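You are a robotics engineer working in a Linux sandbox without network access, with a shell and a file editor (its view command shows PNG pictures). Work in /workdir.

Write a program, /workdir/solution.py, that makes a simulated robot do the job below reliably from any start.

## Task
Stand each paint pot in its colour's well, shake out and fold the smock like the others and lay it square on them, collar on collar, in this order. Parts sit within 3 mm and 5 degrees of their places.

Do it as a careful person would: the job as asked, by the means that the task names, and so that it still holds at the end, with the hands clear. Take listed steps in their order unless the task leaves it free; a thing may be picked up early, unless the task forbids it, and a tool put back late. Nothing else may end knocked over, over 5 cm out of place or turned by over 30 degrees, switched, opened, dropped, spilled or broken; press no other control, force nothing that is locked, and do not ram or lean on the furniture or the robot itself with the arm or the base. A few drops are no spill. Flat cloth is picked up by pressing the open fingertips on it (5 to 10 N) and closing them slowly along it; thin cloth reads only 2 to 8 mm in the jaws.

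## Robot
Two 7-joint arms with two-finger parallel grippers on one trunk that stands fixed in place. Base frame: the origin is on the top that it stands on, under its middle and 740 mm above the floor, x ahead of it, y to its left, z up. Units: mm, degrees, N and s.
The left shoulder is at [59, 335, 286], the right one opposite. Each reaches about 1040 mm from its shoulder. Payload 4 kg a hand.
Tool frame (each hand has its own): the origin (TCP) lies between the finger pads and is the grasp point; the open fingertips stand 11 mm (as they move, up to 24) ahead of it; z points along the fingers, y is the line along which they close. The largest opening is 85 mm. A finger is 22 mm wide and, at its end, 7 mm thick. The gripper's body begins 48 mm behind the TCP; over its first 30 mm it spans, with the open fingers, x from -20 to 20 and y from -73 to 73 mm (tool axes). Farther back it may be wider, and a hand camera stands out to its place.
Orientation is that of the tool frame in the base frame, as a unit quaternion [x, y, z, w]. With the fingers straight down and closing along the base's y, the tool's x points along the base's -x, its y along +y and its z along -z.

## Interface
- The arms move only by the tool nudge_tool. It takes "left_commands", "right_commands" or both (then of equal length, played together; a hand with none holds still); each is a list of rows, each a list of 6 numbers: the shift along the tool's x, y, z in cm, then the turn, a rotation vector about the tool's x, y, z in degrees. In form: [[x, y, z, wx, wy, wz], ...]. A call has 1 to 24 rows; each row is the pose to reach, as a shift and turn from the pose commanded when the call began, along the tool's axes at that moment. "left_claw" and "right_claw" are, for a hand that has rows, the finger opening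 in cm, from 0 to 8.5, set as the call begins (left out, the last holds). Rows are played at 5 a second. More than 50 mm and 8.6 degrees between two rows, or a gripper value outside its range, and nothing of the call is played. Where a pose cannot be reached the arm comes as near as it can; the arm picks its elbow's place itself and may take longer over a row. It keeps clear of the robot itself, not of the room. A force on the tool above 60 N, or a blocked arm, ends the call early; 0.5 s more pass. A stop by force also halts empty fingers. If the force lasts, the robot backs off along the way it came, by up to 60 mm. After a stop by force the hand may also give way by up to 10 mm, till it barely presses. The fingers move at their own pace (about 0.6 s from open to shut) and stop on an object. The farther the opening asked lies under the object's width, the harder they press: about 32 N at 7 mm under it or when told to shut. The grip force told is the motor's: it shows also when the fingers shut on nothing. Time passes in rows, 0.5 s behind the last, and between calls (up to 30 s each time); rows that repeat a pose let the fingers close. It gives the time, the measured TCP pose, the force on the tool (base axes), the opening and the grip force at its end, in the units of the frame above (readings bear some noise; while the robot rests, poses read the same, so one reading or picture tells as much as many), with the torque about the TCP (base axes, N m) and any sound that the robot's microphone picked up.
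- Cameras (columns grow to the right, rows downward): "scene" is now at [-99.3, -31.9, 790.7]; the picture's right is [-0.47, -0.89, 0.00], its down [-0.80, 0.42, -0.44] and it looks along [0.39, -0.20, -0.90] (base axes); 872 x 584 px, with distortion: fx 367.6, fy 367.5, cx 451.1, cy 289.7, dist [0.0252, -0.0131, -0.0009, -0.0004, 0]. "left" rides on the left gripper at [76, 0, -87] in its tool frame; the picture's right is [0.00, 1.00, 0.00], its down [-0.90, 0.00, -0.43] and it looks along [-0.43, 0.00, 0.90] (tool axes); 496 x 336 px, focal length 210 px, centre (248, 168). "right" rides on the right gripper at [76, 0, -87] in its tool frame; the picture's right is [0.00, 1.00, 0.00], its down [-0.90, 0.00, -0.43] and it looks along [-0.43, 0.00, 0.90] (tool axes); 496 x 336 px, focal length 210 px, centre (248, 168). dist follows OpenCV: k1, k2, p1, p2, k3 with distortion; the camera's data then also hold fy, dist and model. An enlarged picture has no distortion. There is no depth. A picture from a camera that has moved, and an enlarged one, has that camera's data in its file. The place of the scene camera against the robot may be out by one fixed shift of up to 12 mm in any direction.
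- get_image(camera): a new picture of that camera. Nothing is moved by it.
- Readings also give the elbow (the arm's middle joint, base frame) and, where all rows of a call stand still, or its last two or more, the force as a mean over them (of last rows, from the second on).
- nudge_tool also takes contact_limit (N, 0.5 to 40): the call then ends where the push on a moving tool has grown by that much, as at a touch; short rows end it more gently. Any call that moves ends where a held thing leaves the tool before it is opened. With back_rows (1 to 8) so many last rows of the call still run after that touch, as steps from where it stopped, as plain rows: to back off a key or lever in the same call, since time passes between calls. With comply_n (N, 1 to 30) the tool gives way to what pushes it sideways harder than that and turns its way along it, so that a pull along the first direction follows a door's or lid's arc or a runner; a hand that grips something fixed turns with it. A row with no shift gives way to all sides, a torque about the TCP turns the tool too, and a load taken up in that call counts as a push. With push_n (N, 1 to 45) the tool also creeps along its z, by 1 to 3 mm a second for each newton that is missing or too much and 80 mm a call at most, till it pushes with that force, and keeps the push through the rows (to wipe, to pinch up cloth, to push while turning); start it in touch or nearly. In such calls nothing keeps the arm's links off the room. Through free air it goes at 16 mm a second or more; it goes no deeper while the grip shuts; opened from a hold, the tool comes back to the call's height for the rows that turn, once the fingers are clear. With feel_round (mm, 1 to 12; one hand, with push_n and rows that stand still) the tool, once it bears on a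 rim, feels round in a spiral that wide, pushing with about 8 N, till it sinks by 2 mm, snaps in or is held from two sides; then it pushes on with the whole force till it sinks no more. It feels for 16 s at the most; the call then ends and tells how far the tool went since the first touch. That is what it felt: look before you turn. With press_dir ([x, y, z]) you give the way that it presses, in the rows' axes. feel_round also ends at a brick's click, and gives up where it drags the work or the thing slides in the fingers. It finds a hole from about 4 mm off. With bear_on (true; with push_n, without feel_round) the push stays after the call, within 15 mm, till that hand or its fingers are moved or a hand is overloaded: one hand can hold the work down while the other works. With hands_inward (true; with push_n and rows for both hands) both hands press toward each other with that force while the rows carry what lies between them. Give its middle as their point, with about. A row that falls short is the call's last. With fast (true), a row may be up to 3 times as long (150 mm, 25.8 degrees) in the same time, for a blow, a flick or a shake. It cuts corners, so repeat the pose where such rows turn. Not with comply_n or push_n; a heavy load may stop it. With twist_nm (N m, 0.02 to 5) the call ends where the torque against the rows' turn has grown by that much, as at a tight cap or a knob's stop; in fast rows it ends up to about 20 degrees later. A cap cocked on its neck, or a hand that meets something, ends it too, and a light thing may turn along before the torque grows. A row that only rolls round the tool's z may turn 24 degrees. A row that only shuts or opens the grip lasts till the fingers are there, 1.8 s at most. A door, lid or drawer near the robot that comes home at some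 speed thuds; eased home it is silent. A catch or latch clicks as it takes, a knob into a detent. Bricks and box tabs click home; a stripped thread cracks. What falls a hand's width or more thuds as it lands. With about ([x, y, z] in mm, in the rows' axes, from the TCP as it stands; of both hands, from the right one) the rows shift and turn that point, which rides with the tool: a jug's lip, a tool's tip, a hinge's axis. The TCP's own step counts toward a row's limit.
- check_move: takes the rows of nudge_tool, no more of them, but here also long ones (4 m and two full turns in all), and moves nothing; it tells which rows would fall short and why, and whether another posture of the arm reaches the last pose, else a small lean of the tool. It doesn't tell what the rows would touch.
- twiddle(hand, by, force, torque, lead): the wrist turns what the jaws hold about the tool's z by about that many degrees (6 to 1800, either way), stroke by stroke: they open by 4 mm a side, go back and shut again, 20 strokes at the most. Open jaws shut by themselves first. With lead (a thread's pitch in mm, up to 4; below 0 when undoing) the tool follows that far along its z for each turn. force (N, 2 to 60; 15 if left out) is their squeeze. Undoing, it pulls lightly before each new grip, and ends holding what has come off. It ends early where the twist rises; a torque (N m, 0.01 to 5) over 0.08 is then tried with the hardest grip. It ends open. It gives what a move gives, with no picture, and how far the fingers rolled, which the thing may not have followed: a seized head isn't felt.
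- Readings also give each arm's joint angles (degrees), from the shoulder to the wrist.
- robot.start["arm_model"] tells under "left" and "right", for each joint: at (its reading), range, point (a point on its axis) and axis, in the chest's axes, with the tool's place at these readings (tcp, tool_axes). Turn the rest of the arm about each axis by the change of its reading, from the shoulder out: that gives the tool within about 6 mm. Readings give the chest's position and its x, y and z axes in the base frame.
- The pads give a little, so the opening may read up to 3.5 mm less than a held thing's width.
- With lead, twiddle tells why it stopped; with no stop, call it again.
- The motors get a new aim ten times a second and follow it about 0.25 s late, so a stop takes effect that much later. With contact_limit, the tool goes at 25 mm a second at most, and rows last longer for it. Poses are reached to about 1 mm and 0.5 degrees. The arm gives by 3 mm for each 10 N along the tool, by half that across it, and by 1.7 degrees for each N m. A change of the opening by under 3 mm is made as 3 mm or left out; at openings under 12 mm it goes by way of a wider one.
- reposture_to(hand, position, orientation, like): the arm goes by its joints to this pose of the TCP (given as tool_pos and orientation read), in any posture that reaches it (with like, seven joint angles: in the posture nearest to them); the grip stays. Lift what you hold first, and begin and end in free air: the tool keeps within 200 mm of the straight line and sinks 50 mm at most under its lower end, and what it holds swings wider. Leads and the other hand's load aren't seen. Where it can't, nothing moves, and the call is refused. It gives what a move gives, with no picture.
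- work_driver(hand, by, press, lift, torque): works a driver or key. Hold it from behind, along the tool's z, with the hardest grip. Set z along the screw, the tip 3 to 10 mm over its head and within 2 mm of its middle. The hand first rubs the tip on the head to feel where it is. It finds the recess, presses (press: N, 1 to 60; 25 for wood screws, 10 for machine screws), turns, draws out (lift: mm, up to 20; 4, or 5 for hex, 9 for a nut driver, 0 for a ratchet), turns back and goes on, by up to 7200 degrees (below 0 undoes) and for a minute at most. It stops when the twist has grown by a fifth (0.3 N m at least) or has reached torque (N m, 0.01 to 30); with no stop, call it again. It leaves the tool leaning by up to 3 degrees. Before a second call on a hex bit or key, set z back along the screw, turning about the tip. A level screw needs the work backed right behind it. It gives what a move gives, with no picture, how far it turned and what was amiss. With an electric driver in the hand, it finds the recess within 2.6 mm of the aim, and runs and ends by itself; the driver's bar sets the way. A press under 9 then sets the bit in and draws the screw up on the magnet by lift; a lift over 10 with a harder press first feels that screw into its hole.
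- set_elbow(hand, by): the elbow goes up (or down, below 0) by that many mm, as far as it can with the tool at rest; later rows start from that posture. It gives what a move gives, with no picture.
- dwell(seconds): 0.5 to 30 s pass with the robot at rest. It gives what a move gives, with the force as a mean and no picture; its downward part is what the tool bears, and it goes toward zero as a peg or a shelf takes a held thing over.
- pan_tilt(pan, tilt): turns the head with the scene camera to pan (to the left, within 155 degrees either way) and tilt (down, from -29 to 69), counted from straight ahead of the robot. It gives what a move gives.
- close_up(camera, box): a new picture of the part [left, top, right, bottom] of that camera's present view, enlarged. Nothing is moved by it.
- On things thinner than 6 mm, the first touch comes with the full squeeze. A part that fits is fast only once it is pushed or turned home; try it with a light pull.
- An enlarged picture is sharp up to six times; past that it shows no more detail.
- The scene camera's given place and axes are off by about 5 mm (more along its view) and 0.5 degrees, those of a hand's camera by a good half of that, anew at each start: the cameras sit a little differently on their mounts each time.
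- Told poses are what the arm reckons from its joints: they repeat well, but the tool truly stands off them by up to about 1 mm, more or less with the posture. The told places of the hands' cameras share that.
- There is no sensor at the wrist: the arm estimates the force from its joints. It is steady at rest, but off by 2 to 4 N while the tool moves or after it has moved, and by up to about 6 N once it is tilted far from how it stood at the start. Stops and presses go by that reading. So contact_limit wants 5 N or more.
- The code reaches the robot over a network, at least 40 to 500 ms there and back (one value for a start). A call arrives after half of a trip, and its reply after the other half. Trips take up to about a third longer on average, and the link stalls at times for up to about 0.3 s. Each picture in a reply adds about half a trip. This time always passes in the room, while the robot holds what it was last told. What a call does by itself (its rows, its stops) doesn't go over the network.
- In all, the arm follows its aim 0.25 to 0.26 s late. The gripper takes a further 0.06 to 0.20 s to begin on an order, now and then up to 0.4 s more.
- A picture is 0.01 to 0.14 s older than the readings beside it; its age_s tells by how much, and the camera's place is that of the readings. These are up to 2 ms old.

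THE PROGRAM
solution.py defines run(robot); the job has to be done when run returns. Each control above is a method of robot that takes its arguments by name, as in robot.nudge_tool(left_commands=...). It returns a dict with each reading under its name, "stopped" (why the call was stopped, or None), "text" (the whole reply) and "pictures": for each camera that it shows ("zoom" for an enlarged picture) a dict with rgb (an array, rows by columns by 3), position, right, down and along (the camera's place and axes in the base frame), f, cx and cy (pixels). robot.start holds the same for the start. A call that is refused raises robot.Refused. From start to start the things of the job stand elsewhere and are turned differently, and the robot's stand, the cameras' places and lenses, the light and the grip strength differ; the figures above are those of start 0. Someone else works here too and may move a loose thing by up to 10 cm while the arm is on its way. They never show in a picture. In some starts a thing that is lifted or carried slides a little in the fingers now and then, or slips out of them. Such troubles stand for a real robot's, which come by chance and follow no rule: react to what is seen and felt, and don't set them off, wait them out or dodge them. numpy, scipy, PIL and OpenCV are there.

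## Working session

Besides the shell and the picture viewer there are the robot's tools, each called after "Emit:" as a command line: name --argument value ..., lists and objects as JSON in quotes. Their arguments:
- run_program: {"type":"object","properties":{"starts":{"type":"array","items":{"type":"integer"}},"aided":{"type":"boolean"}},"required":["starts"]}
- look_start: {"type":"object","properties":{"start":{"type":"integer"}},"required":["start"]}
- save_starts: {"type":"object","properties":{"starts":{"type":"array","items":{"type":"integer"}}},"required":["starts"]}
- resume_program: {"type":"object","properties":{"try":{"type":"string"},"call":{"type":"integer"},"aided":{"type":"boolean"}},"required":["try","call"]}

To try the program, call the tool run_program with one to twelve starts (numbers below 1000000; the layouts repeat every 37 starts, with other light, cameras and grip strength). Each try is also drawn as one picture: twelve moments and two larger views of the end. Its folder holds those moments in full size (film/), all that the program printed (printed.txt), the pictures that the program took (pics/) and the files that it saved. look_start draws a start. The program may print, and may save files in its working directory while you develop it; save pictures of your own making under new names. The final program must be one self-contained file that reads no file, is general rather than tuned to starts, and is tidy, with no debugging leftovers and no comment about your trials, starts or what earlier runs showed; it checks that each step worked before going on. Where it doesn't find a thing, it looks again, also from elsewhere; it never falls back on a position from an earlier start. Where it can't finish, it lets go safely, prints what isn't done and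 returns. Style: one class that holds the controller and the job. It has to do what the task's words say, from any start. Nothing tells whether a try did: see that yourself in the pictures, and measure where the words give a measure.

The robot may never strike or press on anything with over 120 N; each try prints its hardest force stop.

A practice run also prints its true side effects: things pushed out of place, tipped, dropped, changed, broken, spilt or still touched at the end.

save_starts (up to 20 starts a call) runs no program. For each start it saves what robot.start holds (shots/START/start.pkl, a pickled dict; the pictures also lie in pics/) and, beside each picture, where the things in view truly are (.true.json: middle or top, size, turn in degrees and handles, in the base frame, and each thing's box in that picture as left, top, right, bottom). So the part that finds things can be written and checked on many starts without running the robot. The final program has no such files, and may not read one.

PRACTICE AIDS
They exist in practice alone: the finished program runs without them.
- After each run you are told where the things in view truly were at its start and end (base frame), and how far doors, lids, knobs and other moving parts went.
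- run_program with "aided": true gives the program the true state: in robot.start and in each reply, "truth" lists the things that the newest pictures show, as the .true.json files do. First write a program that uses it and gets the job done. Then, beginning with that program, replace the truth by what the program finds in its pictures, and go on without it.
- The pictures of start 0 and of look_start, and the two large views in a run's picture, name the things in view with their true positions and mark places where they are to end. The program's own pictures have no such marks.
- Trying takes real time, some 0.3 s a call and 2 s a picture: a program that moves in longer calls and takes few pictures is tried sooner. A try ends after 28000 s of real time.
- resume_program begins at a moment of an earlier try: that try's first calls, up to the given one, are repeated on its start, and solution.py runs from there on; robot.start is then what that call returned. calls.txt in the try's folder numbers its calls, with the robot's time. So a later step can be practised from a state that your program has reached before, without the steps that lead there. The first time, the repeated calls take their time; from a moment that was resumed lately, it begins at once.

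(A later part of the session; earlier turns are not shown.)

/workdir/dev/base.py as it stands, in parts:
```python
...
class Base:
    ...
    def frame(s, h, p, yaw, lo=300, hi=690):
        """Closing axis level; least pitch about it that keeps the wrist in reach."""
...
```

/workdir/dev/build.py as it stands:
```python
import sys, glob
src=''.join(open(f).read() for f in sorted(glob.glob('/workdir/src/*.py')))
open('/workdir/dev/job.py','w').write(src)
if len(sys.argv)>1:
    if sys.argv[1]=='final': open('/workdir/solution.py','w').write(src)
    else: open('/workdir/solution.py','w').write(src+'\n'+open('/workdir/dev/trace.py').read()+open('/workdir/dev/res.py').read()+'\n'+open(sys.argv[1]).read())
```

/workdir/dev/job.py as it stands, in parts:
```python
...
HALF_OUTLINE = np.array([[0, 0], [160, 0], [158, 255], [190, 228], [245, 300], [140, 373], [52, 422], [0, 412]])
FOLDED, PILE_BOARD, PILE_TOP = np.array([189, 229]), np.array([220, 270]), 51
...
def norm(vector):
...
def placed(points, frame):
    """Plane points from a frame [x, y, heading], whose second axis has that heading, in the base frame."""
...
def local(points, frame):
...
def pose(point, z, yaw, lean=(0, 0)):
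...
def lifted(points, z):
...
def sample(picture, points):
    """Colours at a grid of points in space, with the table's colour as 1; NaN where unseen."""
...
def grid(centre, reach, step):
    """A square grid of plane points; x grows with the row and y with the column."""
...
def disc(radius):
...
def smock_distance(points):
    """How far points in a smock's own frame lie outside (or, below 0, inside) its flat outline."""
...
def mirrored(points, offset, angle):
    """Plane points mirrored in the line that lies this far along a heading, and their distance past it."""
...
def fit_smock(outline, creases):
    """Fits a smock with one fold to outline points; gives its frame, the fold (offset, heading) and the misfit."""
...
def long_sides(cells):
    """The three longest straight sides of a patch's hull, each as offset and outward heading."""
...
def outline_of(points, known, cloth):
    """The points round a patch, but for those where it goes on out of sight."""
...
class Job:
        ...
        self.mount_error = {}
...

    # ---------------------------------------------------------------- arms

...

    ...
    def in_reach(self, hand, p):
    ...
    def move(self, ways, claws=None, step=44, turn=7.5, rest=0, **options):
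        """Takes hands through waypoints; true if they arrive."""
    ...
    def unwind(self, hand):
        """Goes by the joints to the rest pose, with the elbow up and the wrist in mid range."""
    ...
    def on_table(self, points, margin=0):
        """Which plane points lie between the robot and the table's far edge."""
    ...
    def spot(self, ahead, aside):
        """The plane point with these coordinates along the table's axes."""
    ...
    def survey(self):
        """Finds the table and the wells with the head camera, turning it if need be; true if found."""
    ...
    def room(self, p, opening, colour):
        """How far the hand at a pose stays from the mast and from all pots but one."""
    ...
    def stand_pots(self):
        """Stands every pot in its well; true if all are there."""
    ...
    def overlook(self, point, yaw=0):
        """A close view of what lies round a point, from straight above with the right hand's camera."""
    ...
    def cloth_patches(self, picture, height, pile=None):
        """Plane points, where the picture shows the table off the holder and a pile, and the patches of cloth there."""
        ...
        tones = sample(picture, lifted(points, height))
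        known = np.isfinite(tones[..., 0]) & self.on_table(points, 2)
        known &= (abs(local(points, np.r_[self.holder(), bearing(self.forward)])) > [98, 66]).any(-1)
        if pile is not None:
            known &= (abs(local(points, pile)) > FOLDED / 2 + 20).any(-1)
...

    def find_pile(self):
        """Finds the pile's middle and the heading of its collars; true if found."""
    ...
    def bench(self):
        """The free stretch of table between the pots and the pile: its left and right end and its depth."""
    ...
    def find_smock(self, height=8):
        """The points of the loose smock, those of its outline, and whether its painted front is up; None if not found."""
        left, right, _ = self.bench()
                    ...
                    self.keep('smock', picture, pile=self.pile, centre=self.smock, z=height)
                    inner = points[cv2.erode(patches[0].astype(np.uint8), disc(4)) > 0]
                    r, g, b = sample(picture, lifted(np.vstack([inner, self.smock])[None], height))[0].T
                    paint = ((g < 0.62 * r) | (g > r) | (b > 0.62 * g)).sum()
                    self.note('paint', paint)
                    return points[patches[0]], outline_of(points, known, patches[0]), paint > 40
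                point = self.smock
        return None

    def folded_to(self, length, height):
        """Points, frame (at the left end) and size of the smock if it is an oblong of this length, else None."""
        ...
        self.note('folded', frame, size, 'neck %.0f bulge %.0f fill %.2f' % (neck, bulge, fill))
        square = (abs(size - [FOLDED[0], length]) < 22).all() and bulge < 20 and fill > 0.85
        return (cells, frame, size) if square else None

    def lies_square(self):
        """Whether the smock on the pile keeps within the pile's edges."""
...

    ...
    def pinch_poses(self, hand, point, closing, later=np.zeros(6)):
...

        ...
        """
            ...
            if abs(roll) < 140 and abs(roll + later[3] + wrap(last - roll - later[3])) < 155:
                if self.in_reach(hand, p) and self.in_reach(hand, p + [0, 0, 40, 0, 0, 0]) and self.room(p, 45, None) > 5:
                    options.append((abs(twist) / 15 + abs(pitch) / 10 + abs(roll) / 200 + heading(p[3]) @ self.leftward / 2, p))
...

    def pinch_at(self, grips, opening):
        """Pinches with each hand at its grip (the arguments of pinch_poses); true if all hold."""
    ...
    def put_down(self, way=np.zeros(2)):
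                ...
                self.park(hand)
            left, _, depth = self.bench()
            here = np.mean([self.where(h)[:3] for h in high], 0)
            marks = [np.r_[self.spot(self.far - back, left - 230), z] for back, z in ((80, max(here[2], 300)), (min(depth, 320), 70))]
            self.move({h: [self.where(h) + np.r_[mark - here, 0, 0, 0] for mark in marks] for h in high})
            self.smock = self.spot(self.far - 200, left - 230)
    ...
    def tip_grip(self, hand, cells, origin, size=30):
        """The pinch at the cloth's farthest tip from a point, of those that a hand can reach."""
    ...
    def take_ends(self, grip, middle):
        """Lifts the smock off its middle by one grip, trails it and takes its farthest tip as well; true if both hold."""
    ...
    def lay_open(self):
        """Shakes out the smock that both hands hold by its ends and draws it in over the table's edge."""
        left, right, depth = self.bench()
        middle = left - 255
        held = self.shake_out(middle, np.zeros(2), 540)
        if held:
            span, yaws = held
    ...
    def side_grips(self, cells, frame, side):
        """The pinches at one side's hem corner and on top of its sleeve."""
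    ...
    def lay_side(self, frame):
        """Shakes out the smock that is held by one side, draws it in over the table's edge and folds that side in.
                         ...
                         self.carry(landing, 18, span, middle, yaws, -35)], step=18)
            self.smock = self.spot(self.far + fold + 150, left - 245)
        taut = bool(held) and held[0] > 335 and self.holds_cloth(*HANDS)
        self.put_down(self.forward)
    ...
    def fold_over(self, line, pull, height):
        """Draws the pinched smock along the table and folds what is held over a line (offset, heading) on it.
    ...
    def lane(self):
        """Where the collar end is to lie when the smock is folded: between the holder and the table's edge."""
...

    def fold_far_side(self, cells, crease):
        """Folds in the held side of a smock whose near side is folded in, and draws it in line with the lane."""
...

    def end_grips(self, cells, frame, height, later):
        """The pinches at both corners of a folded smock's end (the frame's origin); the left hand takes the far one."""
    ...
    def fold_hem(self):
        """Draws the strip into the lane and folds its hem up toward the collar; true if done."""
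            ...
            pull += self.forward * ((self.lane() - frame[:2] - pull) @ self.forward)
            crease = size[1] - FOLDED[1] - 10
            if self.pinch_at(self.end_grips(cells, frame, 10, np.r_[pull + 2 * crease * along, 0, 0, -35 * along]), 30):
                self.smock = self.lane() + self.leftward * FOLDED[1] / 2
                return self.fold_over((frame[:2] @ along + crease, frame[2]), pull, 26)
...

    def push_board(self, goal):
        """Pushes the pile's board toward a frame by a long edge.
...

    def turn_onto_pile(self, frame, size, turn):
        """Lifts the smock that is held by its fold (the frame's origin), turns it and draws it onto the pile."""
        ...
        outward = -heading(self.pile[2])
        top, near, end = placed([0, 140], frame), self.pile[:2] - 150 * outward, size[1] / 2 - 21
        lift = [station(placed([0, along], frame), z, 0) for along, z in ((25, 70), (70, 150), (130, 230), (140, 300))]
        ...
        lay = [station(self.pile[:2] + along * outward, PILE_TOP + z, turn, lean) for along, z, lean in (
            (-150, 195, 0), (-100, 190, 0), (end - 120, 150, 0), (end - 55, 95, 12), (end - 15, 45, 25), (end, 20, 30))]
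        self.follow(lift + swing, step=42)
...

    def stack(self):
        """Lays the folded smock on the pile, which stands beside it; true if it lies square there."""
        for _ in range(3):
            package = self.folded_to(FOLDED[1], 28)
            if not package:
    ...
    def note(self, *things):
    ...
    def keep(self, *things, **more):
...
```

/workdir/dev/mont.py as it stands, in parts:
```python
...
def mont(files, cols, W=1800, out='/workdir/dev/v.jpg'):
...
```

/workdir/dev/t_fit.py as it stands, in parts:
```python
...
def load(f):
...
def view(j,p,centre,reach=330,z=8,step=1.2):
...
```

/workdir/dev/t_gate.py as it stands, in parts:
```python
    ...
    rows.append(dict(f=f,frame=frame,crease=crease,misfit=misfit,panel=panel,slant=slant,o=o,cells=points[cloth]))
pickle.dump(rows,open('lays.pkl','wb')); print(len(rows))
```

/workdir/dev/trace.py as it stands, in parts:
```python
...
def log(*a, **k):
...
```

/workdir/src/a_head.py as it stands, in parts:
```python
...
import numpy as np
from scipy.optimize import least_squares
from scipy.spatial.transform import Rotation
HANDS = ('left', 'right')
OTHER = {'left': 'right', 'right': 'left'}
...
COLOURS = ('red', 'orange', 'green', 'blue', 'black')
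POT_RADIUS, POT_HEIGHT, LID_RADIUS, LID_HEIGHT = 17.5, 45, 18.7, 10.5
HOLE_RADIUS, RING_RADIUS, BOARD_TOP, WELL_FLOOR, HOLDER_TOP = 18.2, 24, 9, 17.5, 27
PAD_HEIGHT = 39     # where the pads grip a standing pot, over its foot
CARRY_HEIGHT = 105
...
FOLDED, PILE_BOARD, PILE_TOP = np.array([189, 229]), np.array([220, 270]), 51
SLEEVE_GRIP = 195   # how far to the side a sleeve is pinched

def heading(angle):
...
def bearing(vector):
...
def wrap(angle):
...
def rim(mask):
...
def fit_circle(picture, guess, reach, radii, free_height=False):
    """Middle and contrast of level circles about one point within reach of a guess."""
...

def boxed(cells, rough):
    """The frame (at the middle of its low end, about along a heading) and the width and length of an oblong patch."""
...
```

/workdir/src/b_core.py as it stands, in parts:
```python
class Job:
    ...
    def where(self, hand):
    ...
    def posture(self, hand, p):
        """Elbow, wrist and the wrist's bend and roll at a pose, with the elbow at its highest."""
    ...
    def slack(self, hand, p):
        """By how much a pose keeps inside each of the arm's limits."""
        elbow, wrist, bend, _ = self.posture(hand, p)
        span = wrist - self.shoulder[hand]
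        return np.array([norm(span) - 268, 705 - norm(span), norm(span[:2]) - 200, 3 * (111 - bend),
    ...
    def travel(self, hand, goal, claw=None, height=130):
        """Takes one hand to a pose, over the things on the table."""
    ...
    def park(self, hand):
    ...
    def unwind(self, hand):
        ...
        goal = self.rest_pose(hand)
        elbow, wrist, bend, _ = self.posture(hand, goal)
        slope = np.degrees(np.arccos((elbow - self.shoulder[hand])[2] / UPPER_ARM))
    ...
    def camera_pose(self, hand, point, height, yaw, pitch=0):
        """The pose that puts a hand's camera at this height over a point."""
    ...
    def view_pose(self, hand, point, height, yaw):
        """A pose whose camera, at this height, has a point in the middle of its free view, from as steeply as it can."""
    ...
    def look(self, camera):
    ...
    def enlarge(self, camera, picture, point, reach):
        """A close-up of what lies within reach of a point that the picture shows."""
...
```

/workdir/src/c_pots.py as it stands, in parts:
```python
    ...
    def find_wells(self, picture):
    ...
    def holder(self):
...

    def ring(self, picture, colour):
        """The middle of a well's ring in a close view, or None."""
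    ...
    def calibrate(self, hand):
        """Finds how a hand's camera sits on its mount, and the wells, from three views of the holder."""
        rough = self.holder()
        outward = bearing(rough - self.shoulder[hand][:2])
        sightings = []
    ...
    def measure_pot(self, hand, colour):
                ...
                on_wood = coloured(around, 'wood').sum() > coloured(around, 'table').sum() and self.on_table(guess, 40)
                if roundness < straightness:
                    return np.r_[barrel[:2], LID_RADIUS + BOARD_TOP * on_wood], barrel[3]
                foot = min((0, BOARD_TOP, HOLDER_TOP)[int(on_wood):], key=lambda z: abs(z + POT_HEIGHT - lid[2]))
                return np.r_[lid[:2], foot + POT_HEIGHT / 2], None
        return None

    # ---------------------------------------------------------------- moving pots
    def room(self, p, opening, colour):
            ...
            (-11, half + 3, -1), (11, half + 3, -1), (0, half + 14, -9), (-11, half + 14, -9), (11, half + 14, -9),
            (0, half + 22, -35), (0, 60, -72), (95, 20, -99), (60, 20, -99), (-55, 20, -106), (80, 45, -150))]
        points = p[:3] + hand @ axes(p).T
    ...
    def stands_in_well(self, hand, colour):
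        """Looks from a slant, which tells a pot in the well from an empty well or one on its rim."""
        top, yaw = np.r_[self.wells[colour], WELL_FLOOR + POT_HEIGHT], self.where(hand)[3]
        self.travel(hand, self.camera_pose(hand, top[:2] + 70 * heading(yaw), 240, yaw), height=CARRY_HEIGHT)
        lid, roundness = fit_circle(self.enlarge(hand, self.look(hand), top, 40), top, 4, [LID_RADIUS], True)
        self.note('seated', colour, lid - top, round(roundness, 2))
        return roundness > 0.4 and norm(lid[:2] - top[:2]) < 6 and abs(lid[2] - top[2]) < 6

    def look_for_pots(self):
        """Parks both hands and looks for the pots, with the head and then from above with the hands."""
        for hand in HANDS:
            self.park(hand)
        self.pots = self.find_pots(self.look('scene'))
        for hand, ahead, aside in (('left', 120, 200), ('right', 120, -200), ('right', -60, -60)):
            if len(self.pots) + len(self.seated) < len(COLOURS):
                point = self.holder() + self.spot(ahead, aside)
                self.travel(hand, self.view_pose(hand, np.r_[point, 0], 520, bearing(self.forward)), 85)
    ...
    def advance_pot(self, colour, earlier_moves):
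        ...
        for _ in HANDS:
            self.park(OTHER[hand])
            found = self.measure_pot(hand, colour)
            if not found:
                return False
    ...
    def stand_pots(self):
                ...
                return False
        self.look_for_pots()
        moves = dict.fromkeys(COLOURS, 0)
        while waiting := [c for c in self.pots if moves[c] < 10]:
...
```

```bash
cd /workdir/dev; cat > t_gate2.py <<'E'
from t_fit import *
rows=pickle.load(open('lays.pkl','rb')); ims=[]
for r in rows:
    j,p=load(r['f']); frame,crease=r['frame'],r['crease']
    side=min((1,-1),key=lambda s: mirrored(placed([[160*s,0],[190*s,338]],frame),*crease)[1].max())
    pts=placed((grid((0,0),1,1/30)*[60,95]+[70,135])*[side,1],frame)
    t=sample(p,lifted(pts,8)); r_,g,b=np.moveaxis(t,-1,0)
    paint=((g<0.62*r_)|(g>r_)|(b>0.62*g)).sum()
    L=np.log(np.nan_to_num(r_,nan=1)+.02)
    d=cv2.GaussianBlur(L,(0,0),1.5)-cv2.GaussianBlur(L,(0,0),6)
    w=np.percentile(abs(d),98)*100
    flat=local(r['o'],frame); nk=flat[(abs(flat[:,0])<75)&(flat[:,1]>300)]
    neck=abs(smock_distance(nk)).mean() if len(nk) else -1
    c=local(r['cells'],frame)*[side,1]
    tips=[c[abs(c[:,0]-x)<10,1].max(initial=0)-422 for x in (-52,52)]
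    tipd=[norm(c-[x,422]).min() for x in (-52,52)]
    name=r['f'][14:-10].replace('_start','/')
    print(name,'misfit %.1f panel %.0f slant %.0f paint %d wr %.1f neck %.1f tips %.0f %.0f'%(r['misfit'],r['panel'],r['slant'],paint,w,neck,*tipd))
    if paint<15:
        im,px=view(j,p,r['cells'].mean(0),260,8,1.2)
        cv2.putText(im,name+' w%.1f t%.0f'%(w,max(tipd)),(4,22),0,.7,(255,0,255),2); ims.append(im)
mont(ims,6,2000)
E
python t_gate2.py
```

```text
030/20/200 misfit 5.7 panel 82 slant -7 paint 0 wr 2.4 neck 19.4 tips 28 11
031/1/182 misfit 4.4 panel 79 slant 0 paint 156 wr 12.5 neck 3.7 tips 2 4
031/1/201 misfit 3.4 panel 83 slant 2 paint 0 wr 2.3 neck 2.4 tips 3 1
031/20/204 misfit 7.4 panel 70 slant -5 paint 147 wr 12.6 neck 6.5 tips 8 5
031/20/224 misfit 2.8 panel 84 slant 0 paint 0 wr 4.4 neck 3.1 tips 5 2
031/22/221 misfit 4.2 panel 82 slant -3 paint 155 wr 13.2 neck 6.2 tips 14 10
031/22/242 misfit 3.8 panel 96 slant -3 paint 0 wr 4.1 neck 5.8 tips 12 0
031/34/176 misfit 5.4 panel 69 slant -3 paint 0 wr 4.0 neck 17.1 tips 17 8
031/34/197 misfit 3.2 panel 81 slant 2 paint 164 wr 12.6 neck 9.1 tips 1 2
031/34/216 misfit 3.9 panel 86 slant 3 paint 0 wr 9.9 neck 9.8 tips 11 7
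031/6/201 misfit 5.2 panel 93 slant 5 paint 0 wr 10.7 neck 14.8 tips 13 36
031/6/222 misfit 3.7 panel 89 slant 4 paint 116 wr 12.4 neck 9.6 tips 3 11
031/6/242 misfit 4.4 panel 84 slant 1 paint 0 wr 7.8 neck 6.9 tips 4 21
031/9/188 misfit 6.6 panel 71 slant -2 paint 164 wr 13.5 neck 13.5 tips 9 8
031/9/209 misfit 4.3 panel 87 slant -2 paint 0 wr 4.4 neck 6.4 tips 8 1
038/1/205 misfit 3.4 panel 82 slant 1 paint 0 wr 2.3 neck 3.2 tips 5 1
039/1/205 misfit 3.4 panel 81 slant 1 paint 0 wr 2.4 neck 2.7 tips 4 1
040/1/189 misfit 5.6 panel 79 slant -1 paint 151 wr 13.7 neck 12.4 tips 13 9
040/1/209 misfit 3.2 panel 84 slant 4 paint 0 wr 5.7 neck 12.7 tips 2 1
040/19/223 misfit 5.3 panel 68 slant -1 paint 154 wr 12.6 neck 25.0 tips 5 4
040/19/244 misfit 3.2 panel 90 slant 1 paint 0 wr 2.2 neck 1.9 tips 1 0
040/22/308 misfit 5.2 panel 85 slant -3 paint 0 wr 8.8 neck 20.7 tips 24 15
040/24/1069 misfit 4.5 panel 92 slant -2 paint 166 wr 12.7 neck 8.7 tips 11 9
040/24/1088 misfit 3.4 panel 99 slant 4 paint 0 wr 2.2 neck 4.5 tips 1 0
040/24/198 misfit 5.7 panel 84 slant -1 paint 137 wr 9.3 neck 8.8 tips 10 8
040/24/218 misfit 3.9 panel 94 slant 4 paint 0 wr 2.2 neck 3.3 tips 2 1
040/24/604 misfit 5.1 panel 91 slant 6 paint 145 wr 10.7 neck 9.3 tips 12 10
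040/24/624 misfit 3.8 panel 83 slant 2 paint 0 wr 2.8 neck 3.7 tips 1 1
040/24/857 misfit 6.3 panel 98 slant 4 paint 157 wr 11.4 neck 14.7 tips 21 21
040/24/876 misfit 3.2 panel 90 slant 5 paint 0 wr 2.1 neck 3.7 tips 1 1
040/34/178 misfit 7.9 panel 71 slant -5 paint 207 wr 15.9 neck 15.5 tips 21 17
040/34/199 misfit 4.0 panel 90 slant -2 paint 0 wr 4.5 neck 6.8 tips 8 3
040/34/220 misfit 3.8 panel 84 slant 2 paint 157 wr 11.9 neck 1.9 tips 1 3
040/34/241 misfit 3.6 panel 96 slant -0 paint 0 wr 8.1 neck 2.4 tips 2 2
040/34/449 misfit 4.8 panel 90 slant 5 paint 163 wr 12.3 neck 17.9 tips 17 19
040/34/470 misfit 3.7 panel 82 slant 5 paint 0 wr 5.3 neck 26.1 tips 9 1
040/6/181 misfit 5.4 panel 78 slant 3 paint 111 wr 7.0 neck 28.0 tips 2 7
040/6/201 misfit 3.3 panel 85 slant 4 paint 0 wr 2.3 neck 18.4 tips 5 15
040/6/393 misfit 5.1 panel 61 slant -8 paint 0 wr 9.8 neck 26.6 tips 27 17
040/6/413 misfit 3.8 panel 97 slant 3 paint 161 wr 12.1 neck 2.8 tips 1 26
040/6/433 misfit 4.1 panel 83 slant 3 paint 0 wr 2.5 neck 39.5 tips 42 27
040/9/194 misfit 4.6 panel 72 slant -1 paint 140 wr 10.0 neck 21.5 tips 7 6
040/9/215 misfit 3.8 panel 84 slant 1 paint 0 wr 7.8 neck 4.4 tips 4 1
040/9/419 misfit 7.6 panel 93 slant -10 paint 286 wr 17.8 neck 12.3 tips 14 9
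040/9/440 misfit 5.4 panel 85 slant -4 paint 0 wr 9.8 neck 14.3 tips 16 13
040/9/707 misfit 5.0 panel 95 slant -2 paint 0 wr 9.4 neck 8.7 tips 13 1
040/9/971 misfit 3.2 panel 94 slant 2 paint 0 wr 2.0 neck 6.4 tips 3 8
```

View /workdir/dev/v.jpg

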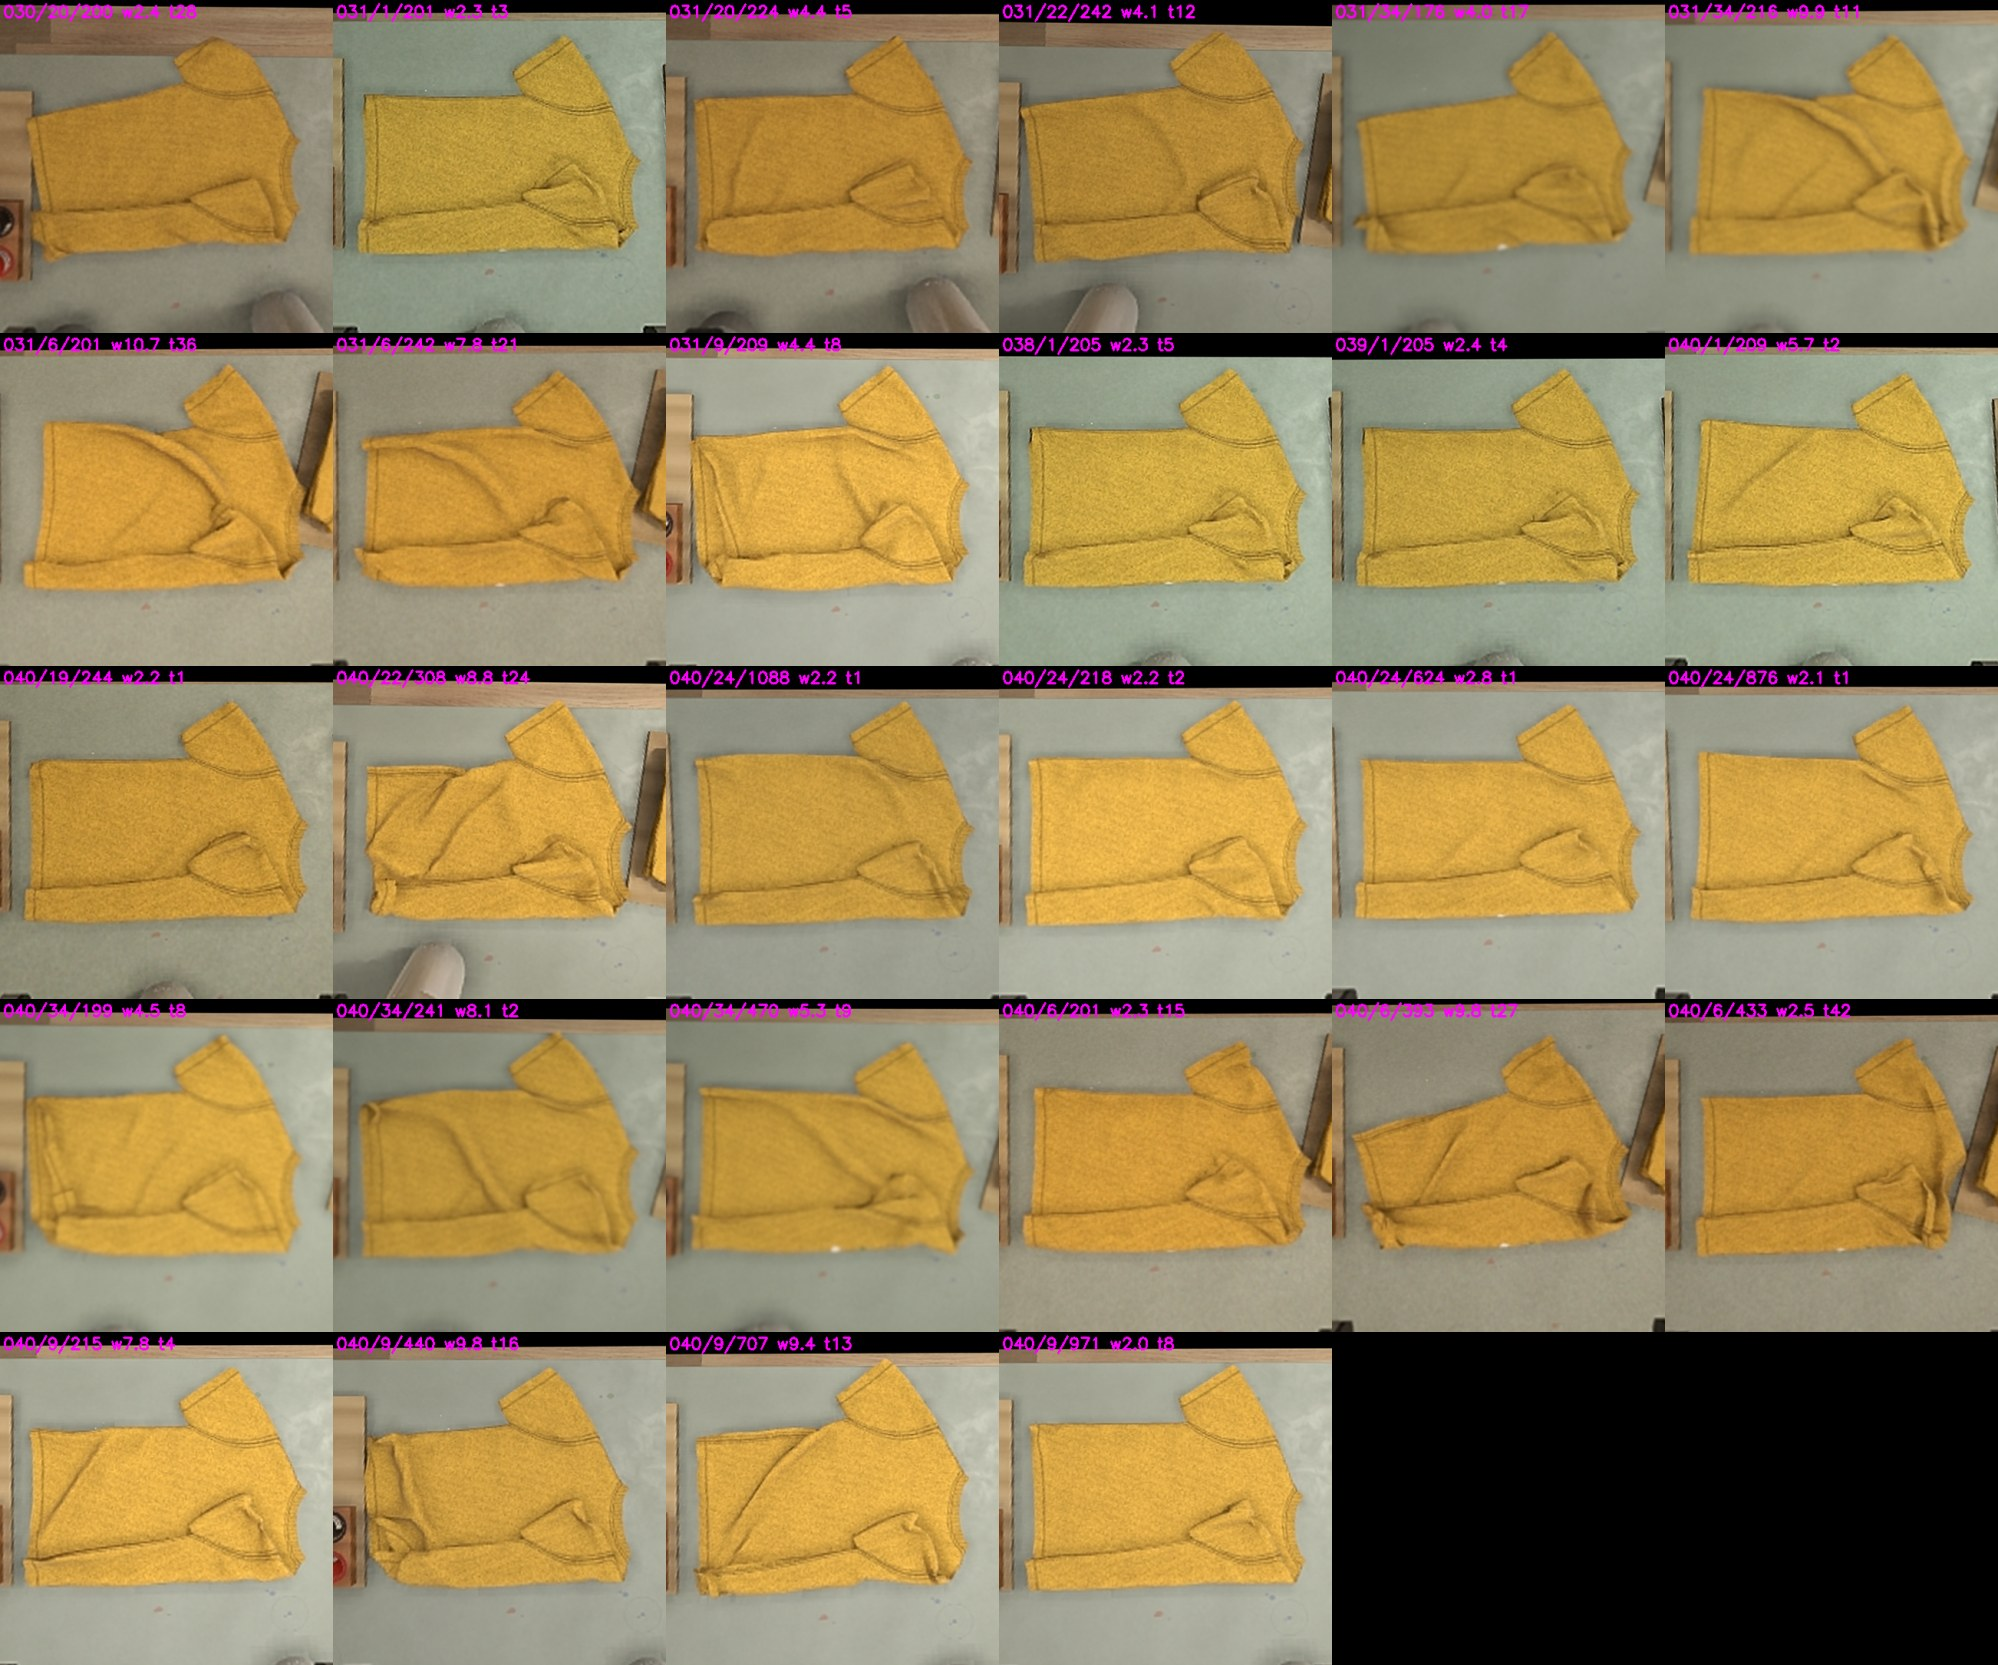

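```bash
cd /workdir/dev; cat > t_final.py <<'E'
from t_fit import *
np.set_printoptions(precision=0,suppress=True,linewidth=200)
for pat in sys.argv[1:]:
  for f in sorted(glob.glob('/workdir/runs/'+pat+'/*_final.pkl')):
    j,p=load(f); n=int(f.split('/')[-1].split('_')[0])
    ms=[m for m in glob.glob(f.rsplit('/',1)[0]+'/memo_*') if int(m.split('_')[-1][:-4])<n]
    pile=pickle.load(open(max(ms,key=lambda m:int(m.split('_')[-1][:-4])),'rb'))['pile']
    points,_,patches=j.cloth_patches(p,68)
    flat=local(points[patches[0]],pile)
    rows=[flat[abs(flat[:,1]-y)<3,0] for y in range(-85,100,5)]
    sides=np.array([[r.max(initial=0),-r.min(initial=0)] for r in rows])
    mid=sides[:,0]-sides[:,1]
    print(f[14:-10],'over',np.r_[flat.max(0),-flat.min(0)]-np.tile(FOLDED/2,2),'median',np.median(sides,0)-94.5,'bulge',sides.max(0)-np.median(sides,0),'turn %.1f'%np.degrees(np.polyfit(range(-85,100,5),mid/2,1)[0]),'pile',pile)
E
python t_final.py '040_*'
```

```text
040_start1/266 over [15. -7.  3. 24.] median [6. 3.] bulge [9. 0.] turn -0.7 pile [ 359. -239. -180.]
040_start19/301 over [ 2.  0.  7. 14.] median [-1.  4.] bulge [3. 3.] turn -1.8 pile [ 361. -246. -180.]
040_start22/364 over [23. 16. 31. 10.] median [23. 16.] bulge [ 0. 15.] turn -1.8 pile [ 342. -334. -180.]
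040_start24/1154 over [10. -2. 10. 21.] median [5. 5.] bulge [5. 5.] turn -1.1 pile [ 541. -192. -139.]
040_start24/287 over [-4. -7. 16. 25.] median [-7. 13.] bulge [2. 4.] turn 0.6 pile [ 543. -180. -144.]
040_start24/692 over [ 12. -10.   7.  25.] median [3. 5.] bulge [8. 2.] turn -1.3 pile [ 554. -178. -146.]
040_start24/943 over [23. -6.  9. 24.] median [19.  5.] bulge [4. 4.] turn 2.2 pile [ 551. -184. -145.]
040_start34/297 over [-1. -5. 13. 25.] median [-4.  7.] bulge [3. 6.] turn 0.2 pile [ 361. -344. -180.]
040_start34/540 over [ 15. -13.   9.  24.] median [15.  6.] bulge [0. 3.] turn 1.8 pile [ 362. -342. -180.]
040_start9/1031 over [10. -3.  9. 30.] median [ 6. -1.] bulge [4. 9.] turn 1.5 pile [ 359. -241. -178.]
040_start9/273 over [ 8.  3.  7. 23.] median [8. 4.] bulge [0. 3.] turn 0.0 pile [ 361. -242. -180.]
040_start9/763 over [26.  1.  4. 22.] median [11. -2.] bulge [15.  6.] turn 1.4 pile [ 359. -245. -180.]
```

```bash
cd /workdir; cp -r src src_bak2; python - <<'E'
import re
def sub(path, pairs):
    s=open(path).read()
    for a,b in pairs:
        assert s.count(a)==1,(path,a,s.count(a))
        s=s.replace(a,b)
    open(path,'w').write(s)

sub('src/a_head.py',[
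("from scipy.optimize import","from scipy.interpolate import CubicHermiteSpline\nfrom scipy.optimize import"),
("SLEEVE_GRIP = 195 ","PACKAGE = np.array([180, 211])  # the size to fold to: it spreads to that of the others when it is laid on them\nSLEEVE_GRIP = 195 "),
('''def boxed(cells, rough):''','''def wrinkles(picture, frame, side):
    """How strongly creases shade the body of a spread smock on one side, in percent."""
    tones = sample(picture, lifted(placed((grid((0, 0), 1, 1 / 30) * [60, 95] + [70, 135]) * [side, 1], frame), 8))
    light = np.log(np.nan_to_num(tones[..., 0], nan=1) + 0.02)
    return 100 * np.percentile(abs(cv2.GaussianBlur(light, (0, 0), 1.5) - cv2.GaussianBlur(light, (0, 0), 6)), 98)


def steered(first, last, side):
    """Frames that take a board, pushed square on a long edge, as near to a frame as gentle bends allow."""
    way = last[:2] - first[:2]
    normals = [side * heading(frame[2] + 90) for frame in (first, last)]
    straight, length = bearing(sum(normals)), norm(way)
    end = first[:2] + length * heading(straight + np.clip(wrap(bearing(way) - straight), -length / 45, length / 45))
    curve = CubicHermiteSpline([0, 1], [first[:2], end], length * np.array(normals))
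    return [np.r_[curve(share), wrap(bearing(side * curve(share, 1)) - 90)] for share in np.linspace(0, 1, int(length / 48) + 2)]


def boxed(cells, rough):'''),
])

sub('src/b_core.py',[
("elbow, wrist, bend, _ = self.posture(hand, p)\n        span","_, wrist, bend, _ = self.posture(hand, p)\n        span"),
("elbow, wrist, bend, _ = self.posture(hand, goal)","elbow, _, bend, _ = self.posture(hand, goal)"),
])

sub('src/c_pots.py',[
("(0, half + 22, -35), (0, 60, -72),","(0, half + 22, -35), (-14, half + 32, -48), (14, half + 32, -48), (0, 60, -72),\n           "),
('''                if roundness < straightness:
                    return np.r_[barrel[:2], LID_RADIUS + BOARD_TOP * on_wood], barrel[3]
                foot = min((0, BOARD_TOP, HOLDER_TOP)[int(on_wood):], key=lambda z: abs(z + POT_HEIGHT - lid[2]))
                return np.r_[lid[:2], foot + POT_HEIGHT / 2], None
''','''                if roundness < straightness:
                    support = HOLDER_TOP - 3 if self.on_holder(barrel[:2], 0) else BOARD_TOP * on_wood
                    return np.r_[barrel[:2], LID_RADIUS + support], barrel[3]
                foot = min((0, BOARD_TOP, HOLDER_TOP)[int(on_wood):], key=lambda z: abs(z + POT_HEIGHT - lid[2]))
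                return (np.r_[lid[:2], foot + POT_HEIGHT / 2], None) if lid[2] > HOLDER_TOP + 5 else None
'''),
('''    def ring(self, picture, colour):''','''    def on_holder(self, points, margin):
        middle = self.holder() + 6 * self.forward
        return (abs(local(points, np.r_[middle, bearing(self.forward)])) < HOLDER / 2 + margin).all(-1)

    def ring(self, picture, colour):'''),
('''        """Looks from a slant, which tells a pot in the well from an empty well or one on its rim."""
        top, yaw = np.r_[self.wells[colour], WELL_FLOOR + POT_HEIGHT], self.where(hand)[3]
        self.travel(hand, self.camera_pose(hand, top[:2] + 70 * heading(yaw), 240, yaw), height=CARRY_HEIGHT)
        lid, roundness = fit_circle(self.enlarge(hand, self.look(hand), top, 40), top, 4, [LID_RADIUS], True)
        self.note('seated', colour, lid - top, round(roundness, 2))
        return roundness > 0.4 and norm(lid[:2] - top[:2]) < 6 and abs(lid[2] - top[2]) < 6
''','''        """Looks from a slant, which tells a pot in the well from an empty well or one on its rim; if need be from two sides."""
        top = np.r_[self.wells[colour], WELL_FLOOR + POT_HEIGHT]
        yaw = bearing(top[:2] - self.shoulder[hand][:2])
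        for side in (1, -1):
            view = self.view_pose(hand, top + np.r_[65 * side * heading(yaw + 90), 0], 250, yaw)
            self.travel(hand, view, 85, CARRY_HEIGHT)
            lid, roundness = fit_circle(self.enlarge(hand, self.look(hand), top, 40), top, 4, [LID_RADIUS], True)
            self.note('seated', colour, lid - top, round(roundness, 2))
            if roundness > 0.4 and norm(lid[:2] - top[:2]) < 7 and abs(lid[2] - top[2]) < 6:
                return True
        return False

    def check_wells(self, colours):
        """Counts those of these pots as seated that stand in their wells; the others may lean there."""
        self.wells.update(self.find_wells(self.overlook(self.holder())))
        for colour in colours:
            if self.stands_in_well('right', colour):
                self.seated.add(colour)
            else:
                self.seated.discard(colour)
                self.pots[colour] = self.wells[colour]
'''),
('''                self.park(hand)

    def advance_pot''','''                self.park(hand)
        if missing := [colour for colour in COLOURS if colour not in self.seated and colour not in self.pots]:
            self.check_wells(missing)

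    def advance_pot'''),
('''        for hand in HANDS:
            self.park(OTHER[hand])
            if not (self.calibrate(hand) or self.calibrate(hand)):
                return False
        self.look_for_pots()
''','''        self.look_for_pots()
'''),
('''        rough = self.holder()
        outward''','''        self.park(OTHER[hand])
        rough = self.holder()
        outward'''),
])
sub('src/a_head.py',[("PAD_HEIGHT = 39 ","HOLDER = np.array([176, 116])\nPAD_HEIGHT = 39 ")])
E
python - <<'E'
import json,glob
t=json.load(open(glob.glob('/workdir/shots/1/pics/*scene*.true.json')[0]))
for x in (t if isinstance(t,list) else t.get('things',t)):
    if 'holder' in x['name'] or 'board' in x['name']: print(x)
E
```

```text
{'name': 'pots board', 'centre': [370.0, 15.0, 5.0], 'size': [200.0, 300.0, 9.0], 'yaw': 90.0, 'tilt': 0, 'foot_top_z': [0.0, 9.0], 'box': [265, 334, 395, 488]}
{'name': 'beech pot holder', 'centre': [288.0, 15.0, 18.0], 'size': [176.0, 120.0, 18.0], 'yaw': 90.0, 'tilt': 0, 'foot_top_z': [9.0, 27.0], 'box': [287, 385, 388, 480]}
{'name': 'smock board', 'centre': [379.0, -707.0, 5.0], 'size': [220.0, 270.0, 9.0], 'yaw': 93.0, 'tilt': 0, 'foot_top_z': [0.0, 9.0], 'box': [505, 257, 625, 325]}
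```

```bash
cd /workdir; cat > dev/ed.py <<'E'
def sub(path, pairs):
    s=open(path).read()
    for a,b in pairs:
        assert s.count(a)==1,(path,a,s.count(a))
        s=s.replace(a,b)
    open(path,'w').write(s)
def between(path, a, b, new):
    s=open(path).read(); i=s.index(a); k=s.index(b,i) if b else len(s)
    open(path,'w').write(s[:i]+new+s[k:])
E
python - <<'E'
import sys; sys.path.insert(0,'dev')
from ed import *
sub('src/a_head.py',[("[176, 116]","[176, 120]")])
D='src/d_cloth.py'
sub(D,[
('''        known = np.isfinite(tones[..., 0]) & self.on_table(points, 2)
        known &= (abs(local(points, np.r_[self.holder(), bearing(self.forward)])) > [98, 66]).any(-1)
''','''        known = np.isfinite(tones[..., 0]) & self.on_table(points, 2) & ~self.on_holder(points, 9)
'''),
('''"""The points of the loose smock, those of its outline, and whether its painted front is up; None if not found."""''',
 '''"""The points of the loose smock, those of its outline, and the picture of it; None if not found."""'''),
('''                    inner = points[cv2.erode(patches[0].astype(np.uint8), disc(4)) > 0]
                    r, g, b = sample(picture, lifted(np.vstack([inner, self.smock])[None], height))[0].T
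                    paint = ((g < 0.62 * r) | (g > r) | (b > 0.62 * g)).sum()
                    self.note('paint', paint)
                    return points[patches[0]], outline_of(points, known, patches[0]), paint > 40
''','''                    return points[patches[0]], outline_of(points, known, patches[0]), picture
'''),
('''square = (abs(size - [FOLDED[0], length]) < 22).all() and bulge < 20 and fill > 0.85''',
 '''square = (abs(size - [PACKAGE[0], length]) < [19, 22]).all() and abs(neck) < 24 and bulge < 15 and fill > 0.85'''),
("self.room(p, 45, None) > 5","self.room(p, 45, None) > 8"),
('''        left, _, depth = self.bench()
        rise = np.array([0, abs(local(self.where('right')[:2], frame)[0]) - 138])
        middle = left - 205
''','''        left, right, depth = self.bench()
        rise = np.array([0, abs(local(self.where('right')[:2], frame)[0]) - 138])
        middle = np.clip(right + 251, left - 205, left - 183)
'''),
("self.far + fold + 150, left - 245)","self.far + fold + 150, middle - 40)"),
("held[0] > 335","held[0] > 349"),
("crease = size[1] - FOLDED[1] - 10","crease = size[1] - PACKAGE[1] - 14"),
("self.leftward * FOLDED[1] / 2","self.leftward * PACKAGE[1] / 2"),
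("size[1] / 2 - 21","size[1] / 2 - 33"),
("(-150, 195, 0), (-100, 190, 0), (end - 120, 150, 0), (end - 55, 95, 12)","(-150, size[1] - 30, 0), (-105, size[1] - 35, 0), (end - 115, 140, 0), (end - 55, 90, 12)"),
("package = self.folded_to(FOLDED[1], 28)","package = self.folded_to(PACKAGE[1], 28)"),
])
between(D,"    def lies_square(self):","    # ------",'''    def lies_square(self, leeway):
        """Whether the smock on the pile keeps to the pile's edges, with straight sides."""
        picture = self.overlook(self.pile[:2], -90)
        points, _, patches = self.cloth_patches(picture, PILE_TOP + 17)
        self.keep('final', picture, centre=self.pile[:2], z=PILE_TOP + 17, reach=180)
        if not patches:
            return False
        flat = local(points[patches[0]], self.pile)
        rows = [flat[abs(flat[:, 1] - along) < 3, 0] for along in range(-85, 100, 5)]
        sides = np.array([[row.max(initial=0), -row.min(initial=0)] for row in rows])
        overhang, bulge = (abs(flat) - FOLDED / 2).max(), (sides - np.median(sides, 0)).max()
        self.note('overhang', np.r_[flat.max(0), -flat.min(0)] - np.tile(FOLDED / 2, 2), 'bulge %.0f' % bulge)
        return overhang < 19 + leeway and bulge < 11 + leeway

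''')
between(D,"    def fold_far_side(","    def end_grips(",'''    def fold_far_side(self, cells, crease, width):
        """Folds in the held side of a smock whose near side is folded in, and draws it in line with the lane."""
        middle = (mirrored(cells.mean(0), crease[0] - width / 2, crease[1])[0] + cells.mean(0)) / 2
        pull = self.forward * ((self.lane() - middle) @ self.forward)
        self.smock = middle + pull
        return self.fold_over((crease[0] - width - 11, crease[1]), pull, 18)

    def fold_sides(self):
        """Shakes the smock out and lays it anew till it is flat and face down, then folds its sides in; true if done."""
        taut, misses = False, 0
        for turn in range(18):
            found = self.find_smock()
            if not found:
                return False
            self.memo()
            cells, outline, picture = found
            frame, crease, misfit = fit_smock(outline, long_sides(cells))
            side = min((1, -1), key=lambda s: mirrored(placed([[160 * s, 0], [190 * s, 338]], frame), *crease)[1].max())
            panel = -mirrored(placed([0, 200], frame), *crease)[1]
            slant = wrap(crease[1] - frame[2] + 90)
            tucked = max(norm(cells - tip).min() for tip in placed(HALF_OUTLINE[6] * [[1, 1], [-1, 1]], frame))
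            flaws = np.array([misfit - 5, abs(panel - 89) - 11, abs(slant) - 6, tucked - 14, wrinkles(picture, frame, side) - 5.5])
            self.note('fit', frame, np.array(crease), 'misfit %.1f panel %.0f slant %.0f area %.0f' % (misfit, panel, slant, len(cells) * .09), flaws, painted(picture, frame, side), taut)
            spread = misfit < 8 and len(cells) * 9 > 60000
            if not spread or misses > 1 or heading(frame[2]) @ self.leftward > 0:
                origin = cells.mean(0) + 300 * spread * -heading(frame[2])
                taut = False
                held = self.take_ends(self.tip_grip('right', cells, origin, 32 + 10 * misses), cells.mean(0))
                if held:
                    self.lay_open()
            else:
                held = self.pinch_at(self.side_grips(cells, frame, side), 30)
                neat = (flaws < turn * np.array([0.1, 0.6, 0.4, 1, 0.25])).all()
                if held and taut and neat and not painted(picture, frame, side):
                    return self.fold_far_side(cells, crease, np.clip(2 * panel, PACKAGE[0] - 5, PACKAGE[0] + 5))
                taut = self.lay_side(frame) if held else taut
            misses = 0 if held else misses + 1
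        return False

''')
between(D,"    def push_board(","    def turn_onto_pile(",'''    def push_board(self, goal, side, gap):
        """Pushes the pile's board toward a frame by a long edge, going down this far behind it.

        Both open fingers push, which steers it. Where that is out of reach, the shut fingers push it a short way.
        """
        def behind(frame, distance, z):
            way = side * heading(frame[2] + 90)
            return pose(frame[:2] - way * (PILE_BOARD[0] / 2 + 11 + distance), z, bearing(-way), lean * way)

        opening, low = 85, -9
        for lean in (8, 0, -8):
            if self.in_reach('right', behind(self.pile, gap, 20)):
                break
        else:
            opening, low, goal = 0, 8, np.r_[placed([-110 * side, 0], self.pile), self.pile[2]]
        self.travel('right', behind(self.pile, gap, 130), opening, 170)
        self.move({'right': behind(self.pile, gap, low + 30)}, step=22, contact_limit=15)
        if self.move({'right': behind(self.pile, gap, low)}, step=8, contact_limit=10):
            frames = steered(self.pile, goal, side)
            self.move({'right': [behind(frame, 0, low) for frame in frames]}, step=17)
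            self.pile = frames[-1]
        self.move({'right': [behind(self.pile, gap, self.where('right')[2] + 3), behind(self.pile, gap + 15, 170)]})

    def slide_pile(self, goal):
        """Slides the pile on its board along the table to a frame; true if it is seen there."""
        side = np.sign((goal[:2] - self.pile[:2]) @ heading(self.pile[2] + 90))
        for gap in (15, 15, 15, 6, 24):
            if side * (goal[:2] - self.pile[:2]) @ heading(goal[2] + 90) < 25:
                break
            self.push_board(goal, side, gap)
            if not self.find_pile():
                return False
        return abs(local(self.pile[:2], goal)[0]) < 35 and abs(wrap(self.pile[2] - goal[2])) < 22

    def landing(self, frame, size):
        """Where the pile is to stand for both hands to reach it, beside the folded smock."""
        aside = min(placed([0, size[1]], frame) @ self.leftward - 140, self.holder() @ self.leftward - 265)
        ahead = max(self.pile[:2] @ self.forward, self.shoulder['right'][:2] @ self.forward + 280)
        return np.r_[self.spot(min(ahead, self.far - 135), aside), bearing(-self.forward)]

''')
between(D,"    def stack(self):",None,'''    def stack(self, leeway):
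        """Lays the folded smock on the pile, which stands beside it; true if it lies square there."""
        for _ in range(3):
            package = self.folded_to(PACKAGE[1], 28)
            if not package:
                return False
            self.memo()
            cells, frame, size = package
            turn = wrap(self.pile[2] - frame[2] + 180)
            later = np.r_[self.pile[:2] + 60 * heading(self.pile[2]) - frame[:2], 0, turn - 30, 0, 0]
            if self.pinch_at(self.end_grips(cells, frame, 20, later), 45):
                return self.turn_onto_pile(frame, size, turn) and self.lies_square(leeway)
        return False

    def put_smock_away(self):
        """Shakes out, folds and piles the smock, anew if it comes out untidy; gives what isn't done."""
        if not self.find_pile():
            return ['the pile was not found, so the smock is not folded']
        home = self.pile
        for attempt in range(ATTEMPTS):
            if attempt and self.smock is None:
                middle = placed([0, 40], self.pile)
                if self.take_ends({'right': (lifted(middle, PILE_TOP + 15), self.pile[2])}, middle):
                    self.lay_open()
            package = self.fold_sides() and self.fold_hem() and self.folded_to(PACKAGE[1], 28)
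            stacked = package and self.find_pile() and self.slide_pile(self.landing(*package[1:])) and self.stack(attempt)
            self.memo()
            self.slide_pile(home)
            away = norm(self.pile[:2] - home[:2])
            if stacked or away > 80:
                break
        return ['the smock does not lie neatly folded on the pile'] * (not stacked) + ['the pile is out of place'] * int(away > 50)

    # ---------------------------------------------------------------- the job

    def run(self):
        if not self.survey():
            print('Not done: the table and the wells were not found, so nothing was moved.')
            return
        for hand in HANDS:
            self.unwind(hand)
        undone = ['the smock is not folded']
        if all(self.calibrate(hand) or self.calibrate(hand) for hand in HANDS) and self.stand_pots():
            undone = self.put_smock_away()
            self.check_wells(COLOURS)
            if len(self.seated) < len(COLOURS):
                self.stand_pots()
        undone += [f'the {colour} pot is not in its well' for colour in COLOURS if colour not in self.seated]
        for hand in HANDS:
            self.park(hand)
        print(f'Not done: {"; ".join(undone)}.' if undone else 'Done.')
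''')
between('src/a_head.py',"def wrinkles(","def steered(",'''def body_tones(picture, frame, side):
    """Colours over the part of a spread smock's body that stays bare when its other side is folded in."""
    return sample(picture, lifted(placed((grid((0, 0), 1, 1 / 30) * [60, 95] + [70, 135]) * [side, 1], frame), 8))


def painted(tones):
    """Whether cloth shows the paint spots of a smock's front."""
    r, g, b = np.moveaxis(tones, -1, 0)
    return ((g < 0.62 * r) | (g > r) | (b > 0.62 * g)).sum() > 35


def wrinkles(tones):
    """How strongly creases shade the cloth, in percent."""
    light = np.log(np.nan_to_num(tones[..., 0], nan=1) + 0.02)
    return 100 * np.percentile(abs(cv2.GaussianBlur(light, (0, 0), 1.5) - cv2.GaussianBlur(light, (0, 0), 6)), 98)


''')
sub('src/a_head.py',[("SLEEVE_GRIP = 195 ","ATTEMPTS = 4\nSLEEVE_GRIP = 195 ")])
sub(D,[("            flaws = np.array(","            body = body_tones(picture, frame, side)\n            flaws = np.array("),
("wrinkles(picture, frame, side)","wrinkles(body)"),("flaws, painted(picture, frame, side)","flaws, painted(body)"),("not painted(picture, frame, side)","not painted(body)")])
E
cat > dev/full.py <<'E'
ATTEMPTS = 2
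class Late(Exception): pass
class Timed(Traced):
    def memo(s):
        if time.time() - s.t0 > 2900: raise Late()
        super().memo()
def run(robot):
    j = Timed(robot)
    try: j.run()
    except Late: print('LATE')
    log('TRUTH end', j.truth)
E
python dev/build.py dev/full.py; python dev/lint.py dev/job.py; sed -n '/def turn_onto_pile/,/def stack/p' src/d_cloth.py
```

```text
unused globals {'Job'}
missing attrs set()
unused methods {'run', '__init__'}
long lines [399, 400, 838, 1169, 1339, 1437, 1476]
    def turn_onto_pile(self, frame, size, turn):
        """Lifts the smock that is held by its fold (the frame's origin), turns it and draws it onto the pile."""
        first = {h: self.where(h) for h in HANDS}
        span = norm(first['left'][:2] - first['right'][:2]) + 2

        def station(middle, z, angle, lean=0):
            return {h: pose(middle + side * span / 2 * heading(frame[2] + 90 + angle), z, first[h][3] + angle * (1 - 30 / turn),
                            lean * heading(frame[2] + angle)) for h, side in zip(HANDS, (1, -1))}

        outward = -heading(self.pile[2])
        top, near, end = placed([0, 140], frame), self.pile[:2] - 150 * outward, size[1] / 2 - 33
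        lift = [station(placed([0, along], frame), z, 0) for along, z in ((25, 70), (70, 150), (130, 230), (140, 300))]
        swing = [station(top + share * (near - top), 305, turn * min(1, 1.5 * share)) for share in (1 / 3, 2 / 3, 1)]
        lay = [station(self.pile[:2] + along * outward, PILE_TOP + z, turn, lean) for along, z, lean in (
            (-150, size[1] - 30, 0), (-105, size[1] - 35, 0), (end - 115, 140, 0), (end - 55, 90, 12), (end - 15, 45, 25), (end, 20, 30))]
        self.follow(lift + swing, step=42)
        self.follow(lay, step=26)
        held = self.holds_cloth(*HANDS)
        self.release(outward)
        self.smock = None
        return held

    def stack(self, leeway):
```

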